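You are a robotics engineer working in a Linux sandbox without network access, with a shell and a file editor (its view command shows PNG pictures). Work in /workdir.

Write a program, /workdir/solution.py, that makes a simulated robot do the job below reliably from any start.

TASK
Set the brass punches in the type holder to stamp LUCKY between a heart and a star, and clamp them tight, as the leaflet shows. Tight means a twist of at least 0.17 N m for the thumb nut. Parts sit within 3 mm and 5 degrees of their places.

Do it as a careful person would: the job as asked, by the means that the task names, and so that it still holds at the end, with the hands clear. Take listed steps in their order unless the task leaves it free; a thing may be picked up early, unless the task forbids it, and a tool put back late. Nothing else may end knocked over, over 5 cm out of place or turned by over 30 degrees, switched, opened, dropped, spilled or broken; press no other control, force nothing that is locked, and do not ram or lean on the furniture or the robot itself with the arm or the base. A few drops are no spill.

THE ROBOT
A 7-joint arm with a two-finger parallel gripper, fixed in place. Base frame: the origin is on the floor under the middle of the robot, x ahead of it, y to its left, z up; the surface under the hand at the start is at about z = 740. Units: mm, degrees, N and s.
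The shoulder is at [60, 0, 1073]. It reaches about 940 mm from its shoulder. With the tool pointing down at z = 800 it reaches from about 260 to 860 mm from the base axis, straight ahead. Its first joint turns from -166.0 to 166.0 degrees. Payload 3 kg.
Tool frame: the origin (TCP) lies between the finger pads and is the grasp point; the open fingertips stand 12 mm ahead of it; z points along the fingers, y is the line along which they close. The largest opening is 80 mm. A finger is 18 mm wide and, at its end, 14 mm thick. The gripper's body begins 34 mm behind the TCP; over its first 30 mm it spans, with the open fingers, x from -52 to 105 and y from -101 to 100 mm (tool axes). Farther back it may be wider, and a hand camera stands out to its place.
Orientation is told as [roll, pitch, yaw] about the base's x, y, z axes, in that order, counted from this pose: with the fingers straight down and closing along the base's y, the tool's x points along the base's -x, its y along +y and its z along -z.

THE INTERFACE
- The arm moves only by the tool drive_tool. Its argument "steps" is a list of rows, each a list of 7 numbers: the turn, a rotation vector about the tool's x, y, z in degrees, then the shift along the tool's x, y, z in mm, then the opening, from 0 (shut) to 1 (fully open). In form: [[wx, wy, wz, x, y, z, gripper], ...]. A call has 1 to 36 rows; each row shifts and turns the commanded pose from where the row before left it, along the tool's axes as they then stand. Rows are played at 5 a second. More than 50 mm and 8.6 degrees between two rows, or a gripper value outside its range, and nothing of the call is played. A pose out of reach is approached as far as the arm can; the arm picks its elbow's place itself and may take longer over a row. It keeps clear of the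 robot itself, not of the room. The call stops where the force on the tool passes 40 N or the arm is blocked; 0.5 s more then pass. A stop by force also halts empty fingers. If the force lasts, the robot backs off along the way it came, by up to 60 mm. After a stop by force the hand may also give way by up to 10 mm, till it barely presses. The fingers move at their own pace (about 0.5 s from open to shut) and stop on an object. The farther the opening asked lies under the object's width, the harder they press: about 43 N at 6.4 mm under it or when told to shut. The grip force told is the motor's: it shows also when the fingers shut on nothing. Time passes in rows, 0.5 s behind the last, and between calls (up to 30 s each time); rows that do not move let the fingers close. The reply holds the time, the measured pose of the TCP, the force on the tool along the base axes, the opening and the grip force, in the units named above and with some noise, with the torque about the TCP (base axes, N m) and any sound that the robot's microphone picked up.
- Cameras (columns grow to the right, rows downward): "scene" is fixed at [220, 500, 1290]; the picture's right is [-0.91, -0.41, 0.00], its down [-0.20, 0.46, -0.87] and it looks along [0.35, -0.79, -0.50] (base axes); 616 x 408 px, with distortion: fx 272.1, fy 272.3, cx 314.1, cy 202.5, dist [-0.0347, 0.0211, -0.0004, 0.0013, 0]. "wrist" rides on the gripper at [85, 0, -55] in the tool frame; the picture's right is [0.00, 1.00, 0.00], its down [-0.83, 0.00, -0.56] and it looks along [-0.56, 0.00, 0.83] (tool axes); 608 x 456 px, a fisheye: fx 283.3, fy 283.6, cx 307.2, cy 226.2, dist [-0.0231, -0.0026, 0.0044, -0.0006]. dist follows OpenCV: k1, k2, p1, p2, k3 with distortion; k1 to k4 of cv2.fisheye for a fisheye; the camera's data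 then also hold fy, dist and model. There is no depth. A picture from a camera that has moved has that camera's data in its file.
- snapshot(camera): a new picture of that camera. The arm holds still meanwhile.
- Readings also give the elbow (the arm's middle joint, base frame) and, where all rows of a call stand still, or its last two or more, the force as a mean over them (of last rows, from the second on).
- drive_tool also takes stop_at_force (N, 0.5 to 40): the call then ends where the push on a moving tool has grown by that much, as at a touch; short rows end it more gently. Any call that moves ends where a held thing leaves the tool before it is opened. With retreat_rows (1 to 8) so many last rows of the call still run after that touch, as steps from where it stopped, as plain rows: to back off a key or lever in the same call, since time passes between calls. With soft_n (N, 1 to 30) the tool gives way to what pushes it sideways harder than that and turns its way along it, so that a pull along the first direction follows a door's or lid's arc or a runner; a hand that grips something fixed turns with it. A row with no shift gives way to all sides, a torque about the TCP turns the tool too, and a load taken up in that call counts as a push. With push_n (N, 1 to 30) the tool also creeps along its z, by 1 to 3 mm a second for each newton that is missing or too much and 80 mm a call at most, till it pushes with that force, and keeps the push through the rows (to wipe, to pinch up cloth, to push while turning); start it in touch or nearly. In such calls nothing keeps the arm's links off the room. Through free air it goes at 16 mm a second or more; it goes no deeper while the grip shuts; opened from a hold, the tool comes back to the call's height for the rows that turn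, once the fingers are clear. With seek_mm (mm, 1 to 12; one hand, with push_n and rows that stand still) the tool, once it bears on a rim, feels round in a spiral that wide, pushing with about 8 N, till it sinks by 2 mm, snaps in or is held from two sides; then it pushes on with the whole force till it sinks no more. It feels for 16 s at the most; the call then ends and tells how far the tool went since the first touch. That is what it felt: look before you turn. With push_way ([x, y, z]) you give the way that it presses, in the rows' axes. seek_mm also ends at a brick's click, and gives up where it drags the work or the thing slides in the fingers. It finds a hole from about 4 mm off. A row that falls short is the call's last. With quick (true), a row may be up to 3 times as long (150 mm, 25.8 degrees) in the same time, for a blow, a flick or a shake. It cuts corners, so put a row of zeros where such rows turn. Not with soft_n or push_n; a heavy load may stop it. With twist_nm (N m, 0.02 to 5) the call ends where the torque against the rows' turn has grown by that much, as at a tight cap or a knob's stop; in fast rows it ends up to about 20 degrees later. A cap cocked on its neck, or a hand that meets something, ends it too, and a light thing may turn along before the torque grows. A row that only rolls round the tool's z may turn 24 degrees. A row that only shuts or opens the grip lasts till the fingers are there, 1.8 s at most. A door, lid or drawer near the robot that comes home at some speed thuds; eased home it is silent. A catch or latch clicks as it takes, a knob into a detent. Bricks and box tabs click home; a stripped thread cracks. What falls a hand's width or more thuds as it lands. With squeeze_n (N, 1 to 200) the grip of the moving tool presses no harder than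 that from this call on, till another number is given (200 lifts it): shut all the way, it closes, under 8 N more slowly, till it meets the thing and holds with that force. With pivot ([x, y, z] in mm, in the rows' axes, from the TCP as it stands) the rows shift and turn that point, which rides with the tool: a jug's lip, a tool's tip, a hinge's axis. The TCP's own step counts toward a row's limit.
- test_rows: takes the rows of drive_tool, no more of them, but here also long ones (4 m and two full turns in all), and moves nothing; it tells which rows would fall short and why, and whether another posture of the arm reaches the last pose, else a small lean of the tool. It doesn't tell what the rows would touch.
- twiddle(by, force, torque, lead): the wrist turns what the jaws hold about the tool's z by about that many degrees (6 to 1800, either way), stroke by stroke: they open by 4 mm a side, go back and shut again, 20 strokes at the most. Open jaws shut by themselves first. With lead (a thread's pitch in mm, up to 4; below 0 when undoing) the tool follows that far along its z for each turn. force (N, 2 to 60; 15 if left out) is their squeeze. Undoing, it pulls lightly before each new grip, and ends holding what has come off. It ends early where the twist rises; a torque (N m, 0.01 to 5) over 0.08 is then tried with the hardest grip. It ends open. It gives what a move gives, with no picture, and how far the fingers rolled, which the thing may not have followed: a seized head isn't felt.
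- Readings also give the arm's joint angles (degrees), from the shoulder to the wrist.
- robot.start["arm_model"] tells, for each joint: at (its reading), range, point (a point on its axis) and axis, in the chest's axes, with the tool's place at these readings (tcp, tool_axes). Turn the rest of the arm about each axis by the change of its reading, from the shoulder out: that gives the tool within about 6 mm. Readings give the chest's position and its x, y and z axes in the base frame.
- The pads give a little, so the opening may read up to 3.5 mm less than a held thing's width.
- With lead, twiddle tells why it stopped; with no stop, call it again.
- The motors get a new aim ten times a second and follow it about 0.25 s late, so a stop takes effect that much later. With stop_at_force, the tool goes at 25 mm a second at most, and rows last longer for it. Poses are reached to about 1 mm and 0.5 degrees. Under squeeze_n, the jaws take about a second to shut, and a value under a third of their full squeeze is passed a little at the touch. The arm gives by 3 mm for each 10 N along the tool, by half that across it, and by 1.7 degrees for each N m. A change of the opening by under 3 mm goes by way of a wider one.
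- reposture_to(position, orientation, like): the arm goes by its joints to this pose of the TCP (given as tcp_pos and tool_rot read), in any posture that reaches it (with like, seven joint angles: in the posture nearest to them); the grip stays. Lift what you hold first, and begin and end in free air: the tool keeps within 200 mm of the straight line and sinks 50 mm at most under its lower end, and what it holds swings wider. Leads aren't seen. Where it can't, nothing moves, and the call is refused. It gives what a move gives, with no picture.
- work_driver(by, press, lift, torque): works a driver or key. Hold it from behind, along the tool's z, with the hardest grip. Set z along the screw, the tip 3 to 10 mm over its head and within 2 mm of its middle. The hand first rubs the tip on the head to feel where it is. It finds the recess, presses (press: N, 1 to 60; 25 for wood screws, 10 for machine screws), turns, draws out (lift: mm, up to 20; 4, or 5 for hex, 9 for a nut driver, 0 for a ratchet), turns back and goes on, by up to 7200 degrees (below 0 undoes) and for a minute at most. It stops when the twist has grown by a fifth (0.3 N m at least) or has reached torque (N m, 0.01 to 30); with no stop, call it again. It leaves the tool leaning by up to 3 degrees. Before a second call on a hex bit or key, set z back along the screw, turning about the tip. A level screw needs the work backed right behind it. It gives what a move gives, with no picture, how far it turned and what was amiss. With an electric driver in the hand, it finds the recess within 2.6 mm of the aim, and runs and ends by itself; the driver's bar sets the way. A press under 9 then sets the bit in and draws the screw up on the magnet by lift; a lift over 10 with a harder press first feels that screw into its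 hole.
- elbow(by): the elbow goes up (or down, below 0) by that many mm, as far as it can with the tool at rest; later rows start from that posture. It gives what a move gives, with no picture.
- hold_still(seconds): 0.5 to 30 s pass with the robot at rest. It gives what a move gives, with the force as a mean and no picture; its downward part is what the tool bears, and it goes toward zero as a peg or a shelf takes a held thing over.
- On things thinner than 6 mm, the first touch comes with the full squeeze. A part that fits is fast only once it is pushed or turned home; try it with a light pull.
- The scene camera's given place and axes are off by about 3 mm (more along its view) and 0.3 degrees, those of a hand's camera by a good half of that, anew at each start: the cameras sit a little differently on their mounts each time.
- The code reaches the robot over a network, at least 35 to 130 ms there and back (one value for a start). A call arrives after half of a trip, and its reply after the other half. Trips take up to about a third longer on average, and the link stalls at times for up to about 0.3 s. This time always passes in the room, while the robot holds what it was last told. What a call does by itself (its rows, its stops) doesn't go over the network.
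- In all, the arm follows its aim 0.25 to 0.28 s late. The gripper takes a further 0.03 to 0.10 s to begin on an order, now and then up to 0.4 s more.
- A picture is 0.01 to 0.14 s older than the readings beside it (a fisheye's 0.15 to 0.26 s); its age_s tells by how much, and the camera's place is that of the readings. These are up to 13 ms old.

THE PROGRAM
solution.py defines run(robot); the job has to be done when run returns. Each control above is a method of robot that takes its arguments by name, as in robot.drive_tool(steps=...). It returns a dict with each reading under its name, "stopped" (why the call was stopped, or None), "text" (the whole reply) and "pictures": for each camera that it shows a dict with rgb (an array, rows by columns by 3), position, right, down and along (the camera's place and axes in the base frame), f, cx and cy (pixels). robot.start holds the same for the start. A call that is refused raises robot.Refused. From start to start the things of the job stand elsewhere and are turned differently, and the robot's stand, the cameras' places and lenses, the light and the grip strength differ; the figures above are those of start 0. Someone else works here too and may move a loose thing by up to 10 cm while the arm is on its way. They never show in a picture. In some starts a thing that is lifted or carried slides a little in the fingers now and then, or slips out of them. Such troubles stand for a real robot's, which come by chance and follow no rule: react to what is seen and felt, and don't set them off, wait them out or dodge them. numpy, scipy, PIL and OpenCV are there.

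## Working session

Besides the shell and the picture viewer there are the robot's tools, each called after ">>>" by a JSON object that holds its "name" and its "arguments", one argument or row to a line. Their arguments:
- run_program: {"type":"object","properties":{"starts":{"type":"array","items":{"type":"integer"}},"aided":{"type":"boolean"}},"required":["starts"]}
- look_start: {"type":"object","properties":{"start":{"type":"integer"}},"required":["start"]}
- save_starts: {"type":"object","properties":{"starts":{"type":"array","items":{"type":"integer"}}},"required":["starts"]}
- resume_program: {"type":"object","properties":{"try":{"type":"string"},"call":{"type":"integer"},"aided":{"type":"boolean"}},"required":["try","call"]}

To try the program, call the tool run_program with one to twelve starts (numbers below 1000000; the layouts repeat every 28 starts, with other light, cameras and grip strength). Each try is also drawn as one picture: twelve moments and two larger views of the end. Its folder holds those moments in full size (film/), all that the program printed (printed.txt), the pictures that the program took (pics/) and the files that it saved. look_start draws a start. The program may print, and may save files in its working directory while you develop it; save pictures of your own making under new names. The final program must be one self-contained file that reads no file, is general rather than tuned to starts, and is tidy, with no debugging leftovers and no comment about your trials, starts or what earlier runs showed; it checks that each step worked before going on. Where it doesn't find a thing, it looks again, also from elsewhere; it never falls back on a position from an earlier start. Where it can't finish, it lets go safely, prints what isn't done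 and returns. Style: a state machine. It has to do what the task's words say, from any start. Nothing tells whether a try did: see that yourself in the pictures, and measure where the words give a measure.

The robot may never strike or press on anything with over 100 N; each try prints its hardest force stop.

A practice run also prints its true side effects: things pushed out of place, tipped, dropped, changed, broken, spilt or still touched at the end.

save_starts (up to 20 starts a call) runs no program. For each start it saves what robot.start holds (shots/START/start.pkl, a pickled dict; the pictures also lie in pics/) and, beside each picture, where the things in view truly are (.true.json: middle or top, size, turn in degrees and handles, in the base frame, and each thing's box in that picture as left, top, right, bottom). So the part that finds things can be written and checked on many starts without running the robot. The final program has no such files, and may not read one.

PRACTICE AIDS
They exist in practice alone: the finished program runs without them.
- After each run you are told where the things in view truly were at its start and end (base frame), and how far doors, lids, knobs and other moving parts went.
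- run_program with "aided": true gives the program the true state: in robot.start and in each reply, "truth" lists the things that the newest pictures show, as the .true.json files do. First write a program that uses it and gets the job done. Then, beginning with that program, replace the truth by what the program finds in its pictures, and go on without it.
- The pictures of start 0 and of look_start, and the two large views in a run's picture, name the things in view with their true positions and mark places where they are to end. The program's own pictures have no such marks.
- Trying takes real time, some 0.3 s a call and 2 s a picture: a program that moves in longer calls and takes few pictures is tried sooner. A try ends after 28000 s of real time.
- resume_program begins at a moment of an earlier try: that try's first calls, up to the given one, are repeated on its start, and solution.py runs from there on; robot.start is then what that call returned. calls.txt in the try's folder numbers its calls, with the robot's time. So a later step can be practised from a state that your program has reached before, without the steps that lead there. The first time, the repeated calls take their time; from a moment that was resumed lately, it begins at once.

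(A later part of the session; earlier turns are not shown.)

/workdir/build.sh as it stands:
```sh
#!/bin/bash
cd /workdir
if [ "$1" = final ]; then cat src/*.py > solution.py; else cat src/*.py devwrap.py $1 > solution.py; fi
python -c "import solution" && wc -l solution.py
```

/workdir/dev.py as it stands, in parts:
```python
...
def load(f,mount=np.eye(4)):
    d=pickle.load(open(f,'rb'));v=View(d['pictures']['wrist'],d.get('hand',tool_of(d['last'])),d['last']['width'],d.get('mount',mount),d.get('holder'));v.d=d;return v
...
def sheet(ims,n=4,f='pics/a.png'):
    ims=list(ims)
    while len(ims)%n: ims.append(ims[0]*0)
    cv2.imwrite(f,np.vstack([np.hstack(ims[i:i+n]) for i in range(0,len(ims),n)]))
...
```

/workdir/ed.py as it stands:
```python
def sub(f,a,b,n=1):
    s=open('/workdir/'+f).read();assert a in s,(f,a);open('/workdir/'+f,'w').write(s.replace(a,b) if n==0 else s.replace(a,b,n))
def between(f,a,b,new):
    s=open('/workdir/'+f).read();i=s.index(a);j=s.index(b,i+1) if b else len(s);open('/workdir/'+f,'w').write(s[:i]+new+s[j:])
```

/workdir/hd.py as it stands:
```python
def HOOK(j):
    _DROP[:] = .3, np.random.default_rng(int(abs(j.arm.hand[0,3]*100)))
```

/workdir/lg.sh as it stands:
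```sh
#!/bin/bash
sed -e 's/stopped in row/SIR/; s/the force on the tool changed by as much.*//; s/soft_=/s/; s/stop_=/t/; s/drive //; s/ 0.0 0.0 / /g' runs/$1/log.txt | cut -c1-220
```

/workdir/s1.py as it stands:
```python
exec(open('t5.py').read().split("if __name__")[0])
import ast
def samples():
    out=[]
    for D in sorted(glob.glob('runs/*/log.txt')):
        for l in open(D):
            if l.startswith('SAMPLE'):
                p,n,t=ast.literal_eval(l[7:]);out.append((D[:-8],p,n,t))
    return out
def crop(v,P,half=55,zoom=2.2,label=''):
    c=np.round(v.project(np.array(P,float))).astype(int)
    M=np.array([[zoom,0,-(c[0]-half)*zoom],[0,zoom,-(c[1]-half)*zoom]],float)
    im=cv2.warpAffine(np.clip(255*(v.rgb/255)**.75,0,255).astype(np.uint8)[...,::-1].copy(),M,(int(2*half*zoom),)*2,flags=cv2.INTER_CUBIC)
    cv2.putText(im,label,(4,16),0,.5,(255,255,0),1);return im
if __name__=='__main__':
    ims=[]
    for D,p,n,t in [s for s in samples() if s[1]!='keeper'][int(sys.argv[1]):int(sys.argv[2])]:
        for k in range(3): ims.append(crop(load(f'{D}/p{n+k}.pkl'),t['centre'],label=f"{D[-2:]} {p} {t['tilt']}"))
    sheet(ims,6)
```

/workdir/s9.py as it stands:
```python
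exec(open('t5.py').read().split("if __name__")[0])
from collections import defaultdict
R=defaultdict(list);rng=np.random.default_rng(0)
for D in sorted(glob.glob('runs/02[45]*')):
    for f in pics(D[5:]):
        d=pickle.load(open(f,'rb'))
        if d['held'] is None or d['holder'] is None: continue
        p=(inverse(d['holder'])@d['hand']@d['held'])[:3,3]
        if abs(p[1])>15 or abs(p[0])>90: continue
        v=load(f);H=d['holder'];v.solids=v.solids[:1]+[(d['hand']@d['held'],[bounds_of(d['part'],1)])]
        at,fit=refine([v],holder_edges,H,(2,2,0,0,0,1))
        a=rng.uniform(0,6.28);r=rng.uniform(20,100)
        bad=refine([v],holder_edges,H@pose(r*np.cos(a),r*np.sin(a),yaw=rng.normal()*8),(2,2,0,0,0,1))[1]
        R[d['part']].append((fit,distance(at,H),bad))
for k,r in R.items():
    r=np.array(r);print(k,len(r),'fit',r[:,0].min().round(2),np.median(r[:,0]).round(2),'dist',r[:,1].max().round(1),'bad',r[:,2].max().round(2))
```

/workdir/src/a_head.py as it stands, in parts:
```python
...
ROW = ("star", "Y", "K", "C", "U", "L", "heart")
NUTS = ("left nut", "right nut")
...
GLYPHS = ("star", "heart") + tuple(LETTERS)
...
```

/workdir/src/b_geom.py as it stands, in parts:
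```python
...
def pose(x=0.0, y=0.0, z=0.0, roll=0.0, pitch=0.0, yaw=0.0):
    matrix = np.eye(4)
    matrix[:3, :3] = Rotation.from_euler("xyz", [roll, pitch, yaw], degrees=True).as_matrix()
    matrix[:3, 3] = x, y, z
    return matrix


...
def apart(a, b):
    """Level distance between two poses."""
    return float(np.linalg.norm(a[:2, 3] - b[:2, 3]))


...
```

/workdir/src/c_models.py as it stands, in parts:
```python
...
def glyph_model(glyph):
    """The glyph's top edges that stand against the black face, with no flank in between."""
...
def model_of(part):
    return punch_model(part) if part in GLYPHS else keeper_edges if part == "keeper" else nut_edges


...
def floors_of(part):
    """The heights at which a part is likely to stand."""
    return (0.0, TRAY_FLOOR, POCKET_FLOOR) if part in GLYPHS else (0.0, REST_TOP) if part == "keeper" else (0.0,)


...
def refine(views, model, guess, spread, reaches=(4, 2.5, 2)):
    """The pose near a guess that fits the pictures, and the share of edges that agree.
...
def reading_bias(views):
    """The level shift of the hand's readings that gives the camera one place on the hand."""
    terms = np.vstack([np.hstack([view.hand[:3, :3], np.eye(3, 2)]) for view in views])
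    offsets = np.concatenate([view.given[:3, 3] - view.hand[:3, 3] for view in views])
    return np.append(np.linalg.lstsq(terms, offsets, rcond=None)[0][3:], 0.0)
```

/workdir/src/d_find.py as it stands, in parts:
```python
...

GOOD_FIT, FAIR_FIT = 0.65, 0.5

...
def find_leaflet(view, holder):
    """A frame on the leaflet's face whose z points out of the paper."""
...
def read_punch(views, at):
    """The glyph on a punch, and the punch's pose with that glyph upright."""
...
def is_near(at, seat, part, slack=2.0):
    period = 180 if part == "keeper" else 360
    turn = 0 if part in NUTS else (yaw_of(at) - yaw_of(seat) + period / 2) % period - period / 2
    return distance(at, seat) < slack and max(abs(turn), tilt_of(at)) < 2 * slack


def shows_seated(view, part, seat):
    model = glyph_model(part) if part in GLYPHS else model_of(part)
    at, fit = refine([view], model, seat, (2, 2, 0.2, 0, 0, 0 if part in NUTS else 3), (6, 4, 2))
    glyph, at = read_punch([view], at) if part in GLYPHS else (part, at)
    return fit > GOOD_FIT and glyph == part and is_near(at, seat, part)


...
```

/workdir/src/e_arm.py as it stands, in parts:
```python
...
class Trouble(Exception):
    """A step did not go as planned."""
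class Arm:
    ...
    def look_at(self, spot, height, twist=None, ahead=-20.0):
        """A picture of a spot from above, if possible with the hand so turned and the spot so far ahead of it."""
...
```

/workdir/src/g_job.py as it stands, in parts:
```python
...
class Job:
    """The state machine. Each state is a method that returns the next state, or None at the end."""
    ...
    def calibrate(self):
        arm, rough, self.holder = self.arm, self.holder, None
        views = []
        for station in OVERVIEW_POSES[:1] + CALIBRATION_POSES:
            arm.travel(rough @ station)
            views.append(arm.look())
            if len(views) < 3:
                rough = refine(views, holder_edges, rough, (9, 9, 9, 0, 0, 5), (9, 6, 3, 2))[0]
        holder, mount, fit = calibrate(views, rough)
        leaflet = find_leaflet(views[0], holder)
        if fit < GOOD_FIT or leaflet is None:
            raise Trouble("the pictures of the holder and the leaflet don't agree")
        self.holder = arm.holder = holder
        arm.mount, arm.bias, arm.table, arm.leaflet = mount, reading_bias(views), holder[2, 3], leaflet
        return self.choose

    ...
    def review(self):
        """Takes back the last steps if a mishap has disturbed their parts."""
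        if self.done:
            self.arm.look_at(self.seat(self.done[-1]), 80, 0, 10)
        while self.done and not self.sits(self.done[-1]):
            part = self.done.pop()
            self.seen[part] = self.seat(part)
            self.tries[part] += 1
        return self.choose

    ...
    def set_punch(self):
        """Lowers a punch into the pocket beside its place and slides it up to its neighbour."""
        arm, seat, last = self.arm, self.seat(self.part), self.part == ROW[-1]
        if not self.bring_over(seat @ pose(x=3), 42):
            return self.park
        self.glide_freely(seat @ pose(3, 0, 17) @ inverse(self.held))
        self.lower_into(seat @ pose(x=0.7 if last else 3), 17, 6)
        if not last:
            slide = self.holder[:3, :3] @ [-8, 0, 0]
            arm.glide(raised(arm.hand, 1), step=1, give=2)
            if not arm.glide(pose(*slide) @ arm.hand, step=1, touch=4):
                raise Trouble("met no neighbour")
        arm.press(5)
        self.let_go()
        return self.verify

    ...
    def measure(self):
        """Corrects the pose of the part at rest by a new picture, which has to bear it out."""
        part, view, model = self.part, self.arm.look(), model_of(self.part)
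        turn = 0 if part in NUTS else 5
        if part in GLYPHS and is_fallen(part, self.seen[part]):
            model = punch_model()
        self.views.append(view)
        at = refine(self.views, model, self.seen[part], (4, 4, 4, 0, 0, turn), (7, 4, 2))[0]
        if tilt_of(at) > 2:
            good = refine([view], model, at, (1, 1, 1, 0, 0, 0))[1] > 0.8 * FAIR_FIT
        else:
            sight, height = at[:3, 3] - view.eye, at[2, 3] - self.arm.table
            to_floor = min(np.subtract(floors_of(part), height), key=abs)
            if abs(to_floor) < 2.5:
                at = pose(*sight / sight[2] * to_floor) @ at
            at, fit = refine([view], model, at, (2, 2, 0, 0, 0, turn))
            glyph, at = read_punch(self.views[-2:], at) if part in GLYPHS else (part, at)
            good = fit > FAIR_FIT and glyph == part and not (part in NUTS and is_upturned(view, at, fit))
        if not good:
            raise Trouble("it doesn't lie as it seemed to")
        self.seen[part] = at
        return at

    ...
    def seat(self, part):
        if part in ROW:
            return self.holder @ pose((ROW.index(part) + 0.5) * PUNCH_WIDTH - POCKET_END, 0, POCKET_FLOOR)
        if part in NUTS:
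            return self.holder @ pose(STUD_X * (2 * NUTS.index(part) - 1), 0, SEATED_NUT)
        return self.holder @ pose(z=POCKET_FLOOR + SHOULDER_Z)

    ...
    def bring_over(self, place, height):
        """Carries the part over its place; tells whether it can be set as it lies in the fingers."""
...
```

```bash
cd /workdir && cp -r src src_v2 && python - <<'E'
from ed import *
sub('src/d_find.py','''def shows_seated(view, part, seat):
    model = glyph_model(part) if part in GLYPHS else model_of(part)
    at, fit = refine([view], model, seat, (2, 2, 0.2, 0, 0, 0 if part in NUTS else 3), (6, 4, 2))
    glyph, at = read_punch([view], at) if part in GLYPHS else (part, at)
    return fit > GOOD_FIT and glyph == part and is_near(at, seat, part)
''','''def settled(view, at, heights):
    """A pose slid along the line of sight to the nearest height, if one picture can't tell the two apart."""
    sight, rise = at[:3, 3] - view.eye, min(np.subtract(heights, at[2, 3]), key=abs)
    return pose(*sight / sight[2] * rise) @ at if abs(rise) < 2.8 else at


def shows_seated(view, part, seat):
    model = glyph_model(part) if part in GLYPHS else model_of(part)
    at, fit = refine([view], model, seat, (2, 2, 0.2, 0, 0, 0 if part in NUTS else 3), (6, 4, 2))
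    glyph, at = read_punch([view], at) if part in GLYPHS else (part, at)
    if at[2, 3] < seat[2, 3]:
        at = settled(view, at, [seat[2, 3]])
    return fit > GOOD_FIT and glyph == part and is_near(at, seat, part)


def shows_holder(view, holder):
    return refine([view], holder_edges, holder, (2, 2, 0, 0, 0, 1))[1] > POOR_FIT
''')
sub('src/d_find.py','GOOD_FIT, FAIR_FIT = 0.65, 0.5','GOOD_FIT, FAIR_FIT, POOR_FIT = 0.65, 0.5, 0.4')
g='src/g_job.py'
sub(g,'> 0.8 * FAIR_FIT','> POOR_FIT')
sub(g,'''            sight, height = at[:3, 3] - view.eye, at[2, 3] - self.arm.table
            to_floor = min(np.subtract(floors_of(part), height), key=abs)
            if abs(to_floor) < 2.5:
                at = pose(*sight / sight[2] * to_floor) @ at
''','''            at = settled(view, at, np.add(floors_of(part), self.arm.table))
''')
sub(g,'''        leaflet = find_leaflet(views[0], holder)
''','''        leaflet = find_leaflet(views[0], holder) if arm.leaflet is None else arm.leaflet
''')
sub(g,'''        arm.mount, arm.bias, arm.table, arm.leaflet = mount, reading_bias(views), holder[2, 3], leaflet
''','''        arm.mount, arm.table, arm.leaflet = mount, holder[2, 3], leaflet
        arm.bias = arm.bias + reading_bias(views)
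''')
sub(g,'''        """Takes back the last steps if a mishap has disturbed their parts."""
        if self.done:
            self.arm.look_at(self.seat(self.done[-1]), 80, 0, 10)
''','''        """Seeks the holder anew if it was moved, and takes back the last steps if their parts were."""
        arm = self.arm
        view = arm.look_at(self.seat(self.done[-1] if self.done else ROW[0]), 80, 0, 10)
        if self.part not in NUTS and not shows_holder(view, self.holder):
            self.part, self.holder, arm.holder = "holder", None, None
            raise Trouble("it has been moved")
''')
sub(g,'''        if not self.bring_over(seat @ pose(x=3), 42):
''','''        if not (self.bring_over(seat @ pose(x=3), 42) and shows_holder(arm.view, self.holder)):
''')
E
sed -i 's/;v.solids=v.solids\[:1\].*//' s9.py; python s9.py
grep -h "measure" runs/02[45]*/log.txt | awk '{print $(NF-1), $NF}' | sort | head -8
cat > h5.py <<'E'
def HOOK(j):
    def choose(n=[0]):
        if len(j.done)==4 and not n[0]:
            n[0]=1;j.holder=j.arm.holder=j.holder@pose(40,-35,yaw=8)
        return Job.choose(j)
    j.choose=choose
E
./build.sh h5.py
```

```text
star 22 fit 0.63 0.91 dist 0.6 bad 0.81
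Y 22 fit 0.63 0.69 dist 0.8 bad 0.32
K 22 fit 0.67 0.79 dist 0.9 bad 0.18
C 22 fit 0.73 0.79 dist 0.7 bad 0.23
U 22 fit 0.69 0.76 dist 1.1 bad 0.2
L 22 fit 0.61 0.71 dist 1.0 bad 0.19
heart 22 fit 0.62 0.67 dist 1.6 bad 0.33
keeper 22 fit 0.27 0.34 dist 1.8 bad 0.28
left nut 23 fit 0.51 0.54 dist 1.0 bad 0.3
right nut 22 fit 0.5 0.54 dist 0.9 bad 0.33
0.78 0.92
0.80 0.66
0.80 0.96
0.81 0.68
0.81 0.70
0.81 0.93
0.83 0.64
0.83 0.68
1634 solution.py
```

>>> {"name": "run_program", "arguments": {
  "starts": [43],
  "aided": true
}}

```text
start 43: the program ran to its end; ended at 960 s after 421 calls; force stops 0; side effects: none; picture: runs/026_start43/film.png
truly, at the start (base frame, mm): star punch middle [735.0, 342.0, 756.0], turned -91.0 degrees; letter y punch middle [764.0, 242.0, 756.0], turned -7.0 degrees; letter k punch middle [675.0, 388.0, 756.0], turned -85.0 degrees; letter c punch middle [749.0, 190.0, 756.0], turned -175.0 degrees; letter u punch middle [689.0, 235.0, 756.0], turned 5.0 degrees; letter l punch middle [731.0, 393.0, 756.0], turned 95.0 degrees; heart punch middle [684.0, 286.0, 756.0], turned -81.0 degrees; keeper plate middle [734.0, -11.0, 754.0], turned -109.0 degrees; thumb nut middle [492.0, 54.0, 747.0], turned -147.0 degrees; thumb nut middle [632.0, -96.0, 747.0], turned 119.0 degrees
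truly, at the end (base frame, mm): star punch middle [570.0, 189.0, 760.0], turned -90.0 degrees; letter y punch middle [570.0, 173.0, 760.0], turned -90.0 degrees; letter k punch middle [570.0, 157.0, 760.0], turned -90.0 degrees; letter c punch middle [570.0, 141.0, 760.0], turned -90.0 degrees; letter u punch middle [570.0, 125.0, 760.0], turned -90.0 degrees; letter l punch middle [570.0, 109.0, 760.0], turned -90.0 degrees; heart punch middle [570.0, 92.0, 760.0], turned -90.0 degrees; keeper plate middle [570.0, 141.0, 762.0], turned -90.0 degrees; thumb nut middle [570.0, 61.0, 772.0], turned -18.0 degrees; thumb nut middle [570.0, 221.0, 772.0], turned -71.0 degrees; type holder middle [570.0, 141.0, 756.0], turned -90.0 degrees; letter j punch middle [694.0, 185.0, 756.0], turned -90.0 degrees; keeper rest middle [734.0, -11.0, 746.0], turned -109.0 degrees; type tray middle [712.0, 289.0, 745.0], turned -85.0 degrees; letter t punch middle [740.0, 291.0, 756.0], turned 5.0 degrees; letter v punch middle [680.0, 337.0, 756.0], turned 95.0 degrees
[call 38 pic 12] star, pick: the fingers are empty
[call 183 pic 46] holder, review: it has been moved
[call 421 pic 99] The row is set and both nuts are tight.
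clock 959.9
```

```bash
cd /workdir && sed -i 's/= .3,/= .2,/' hd.py && ./build.sh hd.py
```

```text
1630 solution.py
```

>>> {"name": "run_program", "arguments": {
  "starts": [35,37,40,32,36,46,80,55],
  "aided": true
}}

```text
start 35: the program ran to its end; ended at 1438 s after 693 calls; force stops 0; side effects: none; picture: runs/027_start35/film.png
truly, at the start (base frame, mm): star punch middle [324.0, 791.0, 756.0], turned -121.0 degrees; letter y punch middle [386.0, 716.0, 756.0], turned 141.0 degrees; letter k punch middle [235.0, 777.0, 756.0], turned -42.0 degrees; letter c punch middle [435.0, 683.0, 756.0], turned -114.0 degrees; letter u punch middle [348.0, 675.0, 756.0], turned 48.0 degrees; letter l punch middle [272.0, 819.0, 756.0], turned 138.0 degrees; heart punch middle [310.0, 709.0, 756.0], turned -38.0 degrees; keeper plate middle [572.0, 542.0, 754.0], turned -52.0 degrees; thumb nut middle [385.0, 364.0, 747.0], turned 171.0 degrees; thumb nut middle [436.0, 575.0, 747.0], turned -118.0 degrees; type holder middle [304.0, 573.0, 756.0], turned -45.0 degrees
truly, at the end (base frame, mm): star punch middle [270.0, 607.0, 760.0], turned -45.0 degrees; letter y punch middle [281.0, 596.0, 760.0], turned -45.0 degrees; letter k punch middle [293.0, 584.0, 760.0], turned -45.0 degrees; letter c punch middle [304.0, 573.0, 760.0], turned -45.0 degrees; letter u punch middle [315.0, 562.0, 760.0], turned -45.0 degrees; letter l punch middle [327.0, 550.0, 760.0], turned -45.0 degrees; heart punch middle [338.0, 538.0, 760.0], turned -45.0 degrees; keeper plate middle [304.0, 572.0, 762.0], turned -45.0 degrees; thumb nut middle [248.0, 629.0, 772.0], turned -24.0 degrees; thumb nut middle [361.0, 516.0, 772.0], turned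 26.0 degrees; letter j punch middle [386.0, 641.0, 756.0], turned -47.0 degrees; type holder middle [304.0, 573.0, 756.0], turned -45.0 degrees; letter t punch middle [348.0, 750.0, 756.0], turned 48.0 degrees; type tray middle [329.0, 730.0, 745.0], turned -42.0 degrees; letter v punch middle [272.0, 743.0, 756.0], turned 138.0 degrees; leaflet middle [558.0, 778.0, 873.0], turned -45.0 degrees
[call 73 pic 20] Y, set_punch: the fingers are empty
[call 127 pic 34] Y, pick: the fingers are empty
[call 151 pic 40] Y, pick: the fingers are empty
[call 176 pic 46] Y, park: the fingers are empty
[call 230 pic 60] Y, pick: the fingers are empty
[call 287 pic 75] Y, set_punch: the fingers are empty
[call 485 pic 122] L, park: the fingers are empty
[call 693 pic 169] The row is set and both nuts are tight.
clock 1437.9

start 37: the program ran to its end; ended at 1217 s after 597 calls; force stops 0; side effects: none; picture: runs/027_start37/film.png
truly, at the start (base frame, mm): star punch middle [765.0, 366.0, 756.0], turned -95.0 degrees; letter y punch middle [749.0, 273.0, 756.0], turned -164.0 degrees; letter k punch middle [709.0, 416.0, 756.0], turned -89.0 degrees; letter c punch middle [767.0, 213.0, 756.0], turned -179.0 degrees; letter u punch middle [711.0, 263.0, 756.0], turned 1.0 degrees; letter l punch middle [765.0, 417.0, 756.0], turned 91.0 degrees; heart punch middle [710.0, 314.0, 756.0], turned -85.0 degrees; keeper plate middle [740.0, -38.0, 754.0], turned -87.0 degrees; thumb nut middle [653.0, 101.0, 747.0], turned 66.0 degrees; thumb nut middle [562.0, -1.0, 747.0], turned -13.0 degrees; keeper rest middle [740.0, -38.0, 746.0], turned -87.0 degrees; type holder middle [570.0, 190.0, 756.0], turned -90.0 degrees; letter j punch middle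 [711.0, 212.0, 756.0], turned -94.0 degrees
truly, at the end (base frame, mm): star punch middle [569.0, 239.0, 760.0], turned -90.0 degrees; letter y punch middle [569.0, 223.0, 760.0], turned -90.0 degrees; letter k punch middle [570.0, 207.0, 760.0], turned -90.0 degrees; letter c punch middle [570.0, 191.0, 760.0], turned -90.0 degrees; letter u punch middle [570.0, 175.0, 760.0], turned -90.0 degrees; letter l punch middle [570.0, 158.0, 760.0], turned -90.0 degrees; heart punch middle [570.0, 142.0, 760.0], turned -90.0 degrees; keeper plate middle [570.0, 190.0, 762.0], turned -90.0 degrees; thumb nut middle [570.0, 110.0, 772.0], turned 52.0 degrees; thumb nut middle [570.0, 270.0, 772.0], turned 161.0 degrees; type holder middle [570.0, 190.0, 756.0], turned -90.0 degrees; letter j punch middle [715.0, 206.0, 756.0], turned -94.0 degrees; type tray middle [738.0, 314.0, 745.0], turned -89.0 degrees; letter t punch middle [766.0, 315.0, 756.0], turned 1.0 degrees; letter v punch middle [708.0, 364.0, 756.0], turned 91.0 degrees; leaflet middle [919.0, 190.0, 873.0], turned -90.0 degrees
[call 126 pic 32] C, set_punch: the fingers are empty
[call 146 pic 38] C, pick: the hand met something
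[call 232 pic 60] C, pick: the fingers are empty
[call 258 pic 67] C, set_punch: the fingers are empty
[call 284 pic 74] C, set_punch: the fingers are empty
[call 370 pic 95] L, set_punch: the fingers are empty
[call 420 pic 107] heart, pick: the fingers are empty
[call 540 pic 135] right nut, set_nut: the fingers are empty
[call 597 pic 147] The row is set and both nuts are tight.
clock 1216.7

start 40: the program ran to its end; ended at 1318 s after 610 calls; force stops 0; side effects: none; picture: runs/027_start40/film.png
truly, at the start (base frame, mm): star punch middle [453.0, 703.0, 756.0], turned -44.0 degrees; letter y punch middle [534.0, 641.0, 756.0], turned 145.0 degrees; letter k punch middle [379.0, 690.0, 756.0], turned -38.0 degrees; letter c punch middle [574.0, 609.0, 756.0], turned -128.0 degrees; letter u punch middle [499.0, 596.0, 756.0], turned 52.0 degrees; letter l punch middle [427.0, 746.0, 756.0], turned 25.0 degrees; heart punch middle [459.0, 628.0, 756.0], turned -34.0 degrees; keeper plate middle [734.0, 411.0, 754.0], turned -63.0 degrees; thumb nut middle [576.0, 343.0, 747.0], turned -64.0 degrees; thumb nut middle [614.0, 510.0, 747.0], turned -58.0 degrees; type holder middle [445.0, 502.0, 756.0], turned -45.0 degrees
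truly, at the end (base frame, mm): star punch middle [411.0, 537.0, 760.0], turned -45.0 degrees; letter y punch middle [423.0, 525.0, 760.0], turned -45.0 degrees; letter k punch middle [434.0, 514.0, 760.0], turned -45.0 degrees; letter c punch middle [445.0, 503.0, 760.0], turned -45.0 degrees; letter u punch middle [457.0, 491.0, 760.0], turned -45.0 degrees; letter l punch middle [468.0, 480.0, 760.0], turned -45.0 degrees; heart punch middle [480.0, 468.0, 760.0], turned -45.0 degrees; keeper plate middle [446.0, 502.0, 762.0], turned -45.0 degrees; thumb nut middle [502.0, 446.0, 772.0], turned 67.0 degrees; thumb nut middle [389.0, 559.0, 772.0], turned 95.0 degrees; letter j punch middle [540.0, 565.0, 756.0], turned -43.0 degrees; type holder middle [445.0, 502.0, 756.0], turned -45.0 degrees; letter t punch middle [493.0, 672.0, 756.0], turned 52.0 degrees; type tray middle [476.0, 650.0, 745.0], turned -38.0 degrees; letter v punch middle [419.0, 659.0, 756.0], turned 142.0 degrees; leaflet middle [666.0, 764.0, 873.0], turned -49.0 degrees
[call 72 pic 20] Y, set_punch: the fingers are empty
[call 208 pic 51] L, set_punch: the fingers are empty
[call 233 pic 57] L, park: the fingers are empty
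[call 346 pic 85] heart, pick: the fingers are empty
[call 372 pic 92] heart, set_punch: the fingers are empty
[call 488 pic 122] keeper, set_keeper: the fingers are empty
[call 610 pic 148] The row is set and both nuts are tight.
clock 1318.3

start 32: the program ran to its end; ended at 943 s after 554 calls; force stops 0; side effects: none; picture: runs/027_start32/film.png
truly, at the start (base frame, mm): star punch middle [388.0, 723.0, 756.0], turned 47.0 degrees; letter y punch middle [458.0, 630.0, 756.0], turned 138.0 degrees; letter k punch middle [310.0, 699.0, 756.0], turned -45.0 degrees; letter c punch middle [509.0, 605.0, 756.0], turned -81.0 degrees; letter u punch middle [418.0, 591.0, 756.0], turned 45.0 degrees; letter l punch middle [350.0, 739.0, 756.0], turned 135.0 degrees; heart punch middle [395.0, 642.0, 756.0], turned 128.0 degrees; keeper plate middle [638.0, 472.0, 754.0], turned -41.0 degrees; thumb nut middle [349.0, 404.0, 747.0], turned -48.0 degrees; thumb nut middle [509.0, 365.0, 747.0], turned 135.0 degrees; letter v punch middle [346.0, 663.0, 756.0], turned 135.0 degrees; type holder middle [375.0, 502.0, 756.0], turned -45.0 degrees; type tray middle [402.0, 647.0, 745.0], turned -45.0 degrees; letter t punch middle [422.0, 666.0, 756.0], turned 45.0 degrees
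truly, at the end (base frame, mm): star punch middle [340.0, 537.0, 760.0], turned -45.0 degrees; letter y punch middle [352.0, 526.0, 760.0], turned -45.0 degrees; letter k punch middle [363.0, 515.0, 760.0], turned -45.0 degrees; letter c punch middle [374.0, 503.0, 760.0], turned -45.0 degrees; letter u punch middle [386.0, 492.0, 760.0], turned -45.0 degrees; letter l punch middle [397.0, 481.0, 760.0], turned -45.0 degrees; heart punch middle [409.0, 468.0, 760.0], turned -45.0 degrees; keeper plate middle [597.0, 478.0, 750.0], turned -42.0 degrees; thumb nut middle [349.0, 404.0, 747.0], turned -48.0 degrees; thumb nut middle [509.0, 365.0, 747.0], turned 135.0 degrees; letter j punch middle [454.0, 555.0, 756.0], turned -50.0 degrees; type holder middle [375.0, 503.0, 756.0], turned -45.0 degrees; letter t punch middle [422.0, 666.0, 756.0], turned 45.0 degrees; type tray middle [402.0, 647.0, 745.0], turned -45.0 degrees; letter v punch middle [346.0, 663.0, 756.0], turned 135.0 degrees; keeper rest middle [638.0, 472.0, 746.0], turned -41.0 degrees
[call 42 pic 13] star, set_punch: the fingers are empty
[call 176 pic 44] U, set_punch: the fingers are empty
[call 380 pic 95] keeper, set_keeper: the fingers are empty
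[call 393 pic 99] keeper, approach: it is out of reach
[call 406 pic 103] keeper, approach: it is out of reach
[call 419 pic 107] keeper, approach: it is out of reach
[call 432 pic 111] keeper, approach: it is out of reach
[call 445 pic 115] keeper, approach: it is out of reach
[call 458 pic 119] keeper, approach: it is out of reach
[call 471 pic 123] keeper, approach: it is out of reach
[call 484 pic 127] keeper, approach: it is out of reach
[call 497 pic 131] keeper, approach: it is out of reach
[call 510 pic 135] keeper, approach: it is out of reach
[call 523 pic 139] keeper, approach: it is out of reach
[call 536 pic 143] keeper, approach: it is out of reach
[call 549 pic 147] keeper, approach: it is out of reach
[call 554 pic 148] Not done: keeper, left nut, right nut
clock 942.7

start 36: the program ran to its end; ended at 1686 s after 977 calls; force stops 0; side effects: none; picture: runs/027_start36/film.png
truly, at the start (base frame, mm): star punch middle [430.0, 716.0, 756.0], turned 77.0 degrees; letter y punch middle [488.0, 641.0, 756.0], turned 138.0 degrees; letter k punch middle [340.0, 710.0, 756.0], turned -45.0 degrees; letter c punch middle [524.0, 604.0, 756.0], turned -135.0 degrees; letter u punch middle [448.0, 601.0, 756.0], turned 45.0 degrees; letter l punch middle [396.0, 741.0, 756.0], turned -81.0 degrees; heart punch middle [412.0, 637.0, 756.0], turned -41.0 degrees; keeper plate middle [646.0, 497.0, 754.0], turned -51.0 degrees; thumb nut middle [617.0, 279.0, 747.0], turned -62.0 degrees; thumb nut middle [550.0, 356.0, 747.0], turned -143.0 degrees; type holder middle [375.0, 502.0, 756.0], turned -45.0 degrees; letter j punch middle [484.0, 565.0, 756.0], turned -50.0 degrees; keeper rest middle [646.0, 497.0, 746.0], turned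 -51.0 degrees
truly, at the end (base frame, mm): star punch middle [341.0, 536.0, 760.0], turned -45.0 degrees; letter y punch middle [352.0, 525.0, 760.0], turned -45.0 degrees; letter k punch middle [363.0, 513.0, 760.0], turned -45.0 degrees; letter c punch middle [374.0, 502.0, 760.0], turned -45.0 degrees; letter u punch middle [386.0, 491.0, 760.0], turned -45.0 degrees; letter l punch middle [397.0, 479.0, 760.0], turned -45.0 degrees; heart punch middle [409.0, 468.0, 760.0], turned -45.0 degrees; keeper plate middle [375.0, 502.0, 762.0], turned -45.0 degrees; thumb nut middle [318.0, 558.0, 772.0], turned 116.0 degrees; thumb nut middle [302.0, 426.0, 747.0], turned 105.0 degrees; letter j punch middle [484.0, 565.0, 756.0], turned -50.0 degrees; type holder middle [375.0, 502.0, 756.0], turned -45.0 degrees; type tray middle [432.0, 657.0, 745.0], turned -45.0 degrees; letter t punch middle [452.0, 677.0, 756.0], turned 45.0 degrees; letter v punch middle [376.0, 674.0, 756.0], turned 135.0 degrees; keeper rest middle [646.0, 497.0, 746.0], turned -51.0 degrees
[call 42 pic 13] star, set_punch: the fingers are empty
[call 183 pic 45] U, set_punch: the fingers are empty
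[call 332 pic 81] keeper, set_keeper: the fingers are empty
[call 423 pic 102] right nut, set_nut: the fingers are empty
[call 446 pic 108] right nut, pick: the fingers are empty
[call 470 pic 114] right nut, park: the fingers are empty
[call 556 pic 136] right nut, park: the fingers are empty
[call 642 pic 158] right nut, park: the fingers are empty
[call 793 pic 197] right nut, park: the fingers are empty
[call 848 pic 211] right nut, park: the fingers are empty
[call 937 pic 234] right nut, park: the fingers are empty
[call 977 pic 244] Not done: right nut
clock 1686.1

start 46: the program ran to its end; ended at 1302 s after 645 calls; force stops 0; side effects: none; picture: runs/027_start46/film.png
truly, at the start (base frame, mm): star punch middle [482.0, 643.0, 756.0], turned -47.0 degrees; letter y punch middle [559.0, 577.0, 756.0], turned 142.0 degrees; letter k punch middle [419.0, 630.0, 756.0], turned 161.0 degrees; letter c punch middle [598.0, 544.0, 756.0], turned -131.0 degrees; letter u punch middle [523.0, 534.0, 756.0], turned 49.0 degrees; letter l punch middle [443.0, 676.0, 756.0], turned 139.0 degrees; heart punch middle [484.0, 567.0, 756.0], turned -37.0 degrees; keeper plate middle [733.0, 374.0, 754.0], turned -44.0 degrees; thumb nut middle [659.0, 489.0, 747.0], turned -162.0 degrees; thumb nut middle [547.0, 295.0, 747.0], turned -88.0 degrees; type holder middle [445.0, 431.0, 756.0], turned -45.0 degrees; letter v punch middle [445.0, 601.0, 756.0], turned 139.0 degrees; letter j punch middle [562.0, 501.0, 756.0], turned -46.0 degrees; type tray middle [502.0, 589.0, 745.0], turned -41.0 degrees; letter t punch middle [521.0, 610.0, 756.0], turned 49.0 degrees
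truly, at the end (base frame, mm): star punch middle [412.0, 466.0, 760.0], turned -45.0 degrees; letter y punch middle [423.0, 454.0, 760.0], turned -45.0 degrees; letter k punch middle [434.0, 443.0, 760.0], turned -45.0 degrees; letter c punch middle [445.0, 431.0, 760.0], turned -45.0 degrees; letter u punch middle [456.0, 420.0, 760.0], turned -45.0 degrees; letter l punch middle [468.0, 409.0, 760.0], turned -45.0 degrees; heart punch middle [479.0, 397.0, 760.0], turned -45.0 degrees; keeper plate middle [446.0, 431.0, 762.0], turned -45.0 degrees; thumb nut middle [389.0, 488.0, 772.0], turned -14.0 degrees; thumb nut middle [502.0, 375.0, 772.0], turned -2.0 degrees; type holder middle [445.0, 431.0, 756.0], turned -45.0 degrees; letter j punch middle [562.0, 501.0, 756.0], turned -46.0 degrees; type tray middle [502.0, 589.0, 745.0], turned -41.0 degrees; letter v punch middle [445.0, 601.0, 756.0], turned 139.0 degrees; letter t punch middle [521.0, 610.0, 756.0], turned 49.0 degrees; leaflet middle [679.0, 696.0, 873.0], turned -45.0 degrees
[call 68 pic 19] Y, pick: the fingers are empty
[call 121 pic 32] K, set_punch: the fingers are empty
[call 145 pic 38] K, park: the fingers are empty
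[call 281 pic 70] L, pick: the fingers are empty
[call 363 pic 89] keeper, pick: the fingers are empty
[call 458 pic 110] right nut, set_nut: the fingers are empty
[call 484 pic 117] right nut, park: the fingers are empty
[call 542 pic 132] right nut, park: the fingers are empty
[call 564 pic 138] right nut, pick: the fingers are empty
[call 587 pic 144] right nut, pick: the fingers are empty
[call 645 pic 156] The row is set and both nuts are tight.
clock 1302.4

start 80: the program ran to its end; ended at 898 s after 562 calls; force stops 0; side effects: none; picture: runs/027_start80/film.png
truly, at the start (base frame, mm): star punch middle [689.0, -352.0, 756.0], turned 180.0 degrees; letter y punch middle [627.0, -441.0, 756.0], turned 149.0 degrees; letter k punch middle [677.0, -290.0, 756.0], turned -134.0 degrees; letter c punch middle [575.0, -476.0, 756.0], turned 136.0 degrees; letter u punch middle [571.0, -400.0, 756.0], turned -44.0 degrees; letter l punch middle [717.0, -329.0, 756.0], turned 46.0 degrees; heart punch middle [606.0, -363.0, 756.0], turned -130.0 degrees; keeper plate middle [427.0, -608.0, 754.0], turned -139.0 degrees; thumb nut middle [333.0, -504.0, 747.0], turned -111.0 degrees; thumb nut middle [379.0, -549.0, 747.0], turned -19.0 degrees; type holder middle [467.0, -339.0, 756.0], turned -135.0 degrees; letter j punch middle [535.0, -436.0, 756.0], turned -139.0 degrees; keeper rest middle [427.0, -608.0, 746.0], turned -139.0 degrees; type tray middle [626.0, -383.0, 745.0], turned -134.0 degrees; letter v punch middle [642.0, -327.0, 756.0], turned 46.0 degrees; letter t punch middle [646.0, -402.0, 756.0], turned -44.0 degrees
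truly, at the end (base frame, mm): star punch middle [500.0, -303.0, 763.0], turned -135.0 degrees; letter y punch middle [488.0, -314.0, 763.0], turned -135.0 degrees; letter k punch middle [477.0, -325.0, 763.0], turned -135.0 degrees; letter c punch middle [466.0, -337.0, 763.0], turned -135.0 degrees; letter u punch middle [454.0, -348.0, 763.0], turned -135.0 degrees; letter l punch middle [443.0, -359.0, 763.0], turned -135.0 degrees; heart punch middle [431.0, -371.0, 763.0], turned -135.0 degrees; keeper plate middle [453.0, -434.0, 742.0], turned -135.0 degrees; thumb nut middle [333.0, -504.0, 747.0], turned -111.0 degrees; thumb nut middle [379.0, -549.0, 747.0], turned -19.0 degrees; type holder middle [466.0, -338.0, 760.0], turned -135.0 degrees; letter j punch middle [536.0, -438.0, 756.0], turned -139.0 degrees; type tray middle [627.0, -384.0, 745.0], turned -134.0 degrees; letter t punch middle [647.0, -403.0, 756.0], turned -44.0 degrees; letter v punch middle [642.0, -327.0, 756.0], turned 46.0 degrees; keeper rest middle [427.0, -608.0, 746.0], turned -139.0 degrees
[call 126 pic 32] C, set_punch: the fingers are empty
[call 180 pic 46] C, pick: the fingers are empty
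[call 315 pic 78] keeper, set_keeper: the fingers are empty
[call 335 pic 84] keeper, pick: the hand met something
[call 349 pic 88] keeper, approach: it is out of reach
[call 362 pic 92] keeper, approach: it is out of reach
[call 382 pic 98] keeper, pick: the hand met something
[call 396 pic 102] keeper, approach: it is out of reach
[call 409 pic 106] keeper, approach: it is out of reach
[call 422 pic 110] keeper, approach: it is out of reach
[call 442 pic 116] keeper, pick: the hand met something
[call 463 pic 122] keeper, pick: the hand met something
[call 477 pic 126] keeper, approach: it is out of reach
[call 490 pic 130] keeper, approach: it is out of reach
[call 503 pic 134] keeper, approach: it is out of reach
[call 523 pic 140] keeper, pick: the hand met something
[call 562 pic 152] Not done: C, U, L, keeper, left nut, right nut
clock 898.1

start 55: the program ran to its end; ended at 1011 s after 478 calls; force stops 0; side effects: none; picture: runs/027_start55/film.png
truly, at the start (base frame, mm): star punch middle [762.0, 218.0, 756.0], turned 78.0 degrees; letter y punch middle [750.0, 127.0, 756.0], turned 93.0 degrees; letter k punch middle [694.0, 280.0, 756.0], turned -90.0 degrees; letter c punch middle [751.0, 76.0, 756.0], turned -180.0 degrees; letter u punch middle [694.0, 127.0, 756.0], turned 0.0 degrees; letter l punch middle [750.0, 280.0, 756.0], turned 90.0 degrees; heart punch middle [694.0, 178.0, 756.0], turned -86.0 degrees; keeper plate middle [714.0, -208.0, 754.0], turned -78.0 degrees; thumb nut middle [534.0, -152.0, 747.0], turned 73.0 degrees; thumb nut middle [731.0, -68.0, 747.0], turned 84.0 degrees; type holder middle [570.0, 40.0, 756.0], turned -90.0 degrees; keeper rest middle [714.0, -208.0, 746.0], turned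 -78.0 degrees
truly, at the end (base frame, mm): star punch middle [570.0, 89.0, 760.0], turned -90.0 degrees; letter y punch middle [570.0, 73.0, 760.0], turned -90.0 degrees; letter k punch middle [570.0, 57.0, 760.0], turned -90.0 degrees; letter c punch middle [570.0, 41.0, 760.0], turned -90.0 degrees; letter u punch middle [570.0, 25.0, 760.0], turned -90.0 degrees; letter l punch middle [570.0, 9.0, 760.0], turned -90.0 degrees; heart punch middle [570.0, -8.0, 760.0], turned -90.0 degrees; keeper plate middle [570.0, 40.0, 762.0], turned -90.0 degrees; thumb nut middle [570.0, -40.0, 772.0], turned -147.0 degrees; thumb nut middle [570.0, 120.0, 772.0], turned -125.0 degrees; type holder middle [570.0, 40.0, 756.0], turned -90.0 degrees; letter j punch middle [695.0, 76.0, 756.0], turned -95.0 degrees; type tray middle [722.0, 178.0, 745.0], turned -90.0 degrees; letter t punch middle [750.0, 178.0, 756.0], turned 0.0 degrees; letter v punch middle [694.0, 229.0, 756.0], turned 90.0 degrees; leaflet middle [919.0, 40.0, 873.0], turned -90.0 degrees
[call 100 pic 25] K, pick: the fingers are empty
[call 126 pic 32] K, set_punch: the fingers are empty
[call 199 pic 50] U, approach: it doesn't lie as it seemed to
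[call 223 pic 56] U, pick: the fingers are empty
[call 250 pic 63] U, set_punch: the fingers are empty
[call 355 pic 88] keeper, pick: the fingers are empty
[call 478 pic 114] The row is set and both nuts are tight.
clock 1011.1
```

```bash
cd /workdir; for s in 32 80; do ./lg.sh 027_start$s | grep -A150 "keeper, set_keeper: the f" | grep -e examine -e plan_gr -e '!!' -e 'measure' -e SIR -e true| uniq -f3 | sed -e 's/ T \[[^]]*\]//; s/  */ /g' | cut -c1-130 | head -$((s==32?6:26)); done
python - <<'E'
exec(open('s1.py').read().split("if __name__=='__main__':\n    ims")[0])
ims=[]
for D,ns in (('027_start32',(97,98,99)),('027_start80',(80,81,82)),('027_start80',(86,87,88))):
    for n in ns:
        v=load(f'runs/{D}/p{n}.pkl');t=[t for t in v.d['truth'] if t['name']=='keeper plate'][0]
        ims.append(crop(v,t['centre'],180,1.3,f"{D[-2:]} p{n} tilt {t['tilt']}"))
sheet(ims,3)
E
```

```text
!! keeper, set_keeper: the fingers are empty
 #384 pic p96 true [174.8 140.3 9.1 3.0] tilt 26
 examine (8.8s): [174.1 141.4 7.8 28.4 0.0 2.4] tilt 28 fit 0.86 True
!! keeper, approach: it is out of reach
 #397 pic p100 true [174.8 140.3 9.1 3.0] tilt 26
 examine (9.3s): [174.2 141.4 7.7 -28.1 0.0 -177.6] tilt 28 fit 0.87 True
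!! keeper, set_keeper: the fingers are empty
 #319 pic p79 true [77.1 57.3 1.8 -0.1] tilt 0
 examine (8.9s): [77.0 57.6 0.0 0.1 0.1 -0.4] tilt 0 fit 0.77 True
 plan_grasp (0.5s): [77.0 57.6 13.0 -0.1 -0.1 179.6] w 33.0 cost 1.8 open 38.0
 #331 pic p83 true [77.1 57.3 1.8 -0.1] tilt 0
 measure (0.1s): [76.5 57.4 0.0 0.1 0.1 -0.4] fits 0.80 0.96
 #334 pic p84 true [77.1 57.3 1.8 -0.1] tilt 0
 measure (0.2s): [76.6 57.4 0.0 0.1 0.1 -0.4] fits 0.83 0.96
 #335 494.9 4 s10.0 t8.0 -> [76.7 57.9 21.9 179.5] F [0.4 0.8 0.6] w 37.7 0.1 SIR 4: 
!! keeper, pick: the hand met something
 #340 pic p85 true [77.1 57.3 1.8 -0.1] tilt 0
 examine (8.9s): [76.9 57.5 -0.1 1.0 0.1 -0.4] tilt 1 fit 0.80 True
!! keeper, approach: it is out of reach
 #353 pic p89 true [77.1 57.3 1.8 -0.1] tilt 0
 examine (9.7s): [76.8 57.5 -0.0 0.8 0.1 -0.4] tilt 1 fit 0.80 True
!! keeper, approach: it is out of reach
 #366 pic p93 true [77.1 57.3 1.8 -0.1] tilt 0
 examine (9.6s): [77.0 57.6 0.1 0.9 0.1 -0.4] tilt 1 fit 0.78 True
 plan_grasp (0.6s): [65.0 57.5 13.2 0.9 0.1 -0.4] w 33.0 cost 3.2 open 38.0
 #378 pic p97 true [77.1 57.3 1.8 -0.1] tilt 0
 measure (0.2s): [76.9 57.5 -0.0 0.9 0.1 -0.4] fits 0.83 0.99
 #381 pic p98 true [77.1 57.3 1.8 -0.1] tilt 0
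 measure (0.2s): [76.6 57.6 0.0 0.9 0.1 -0.4] fits 0.85 0.98
 #382 581.6 4 s10.0 t8.0 -> [64.4 57.4 22.8 0.8 0.1 -0.4] F [-0.5 -0.5 0.4] w 37.4 0.0 SIR 4: 
!! keeper, pick: the hand met something
 #387 pic p99 true [77.1 57.3 1.8 -0.1] tilt 0
```

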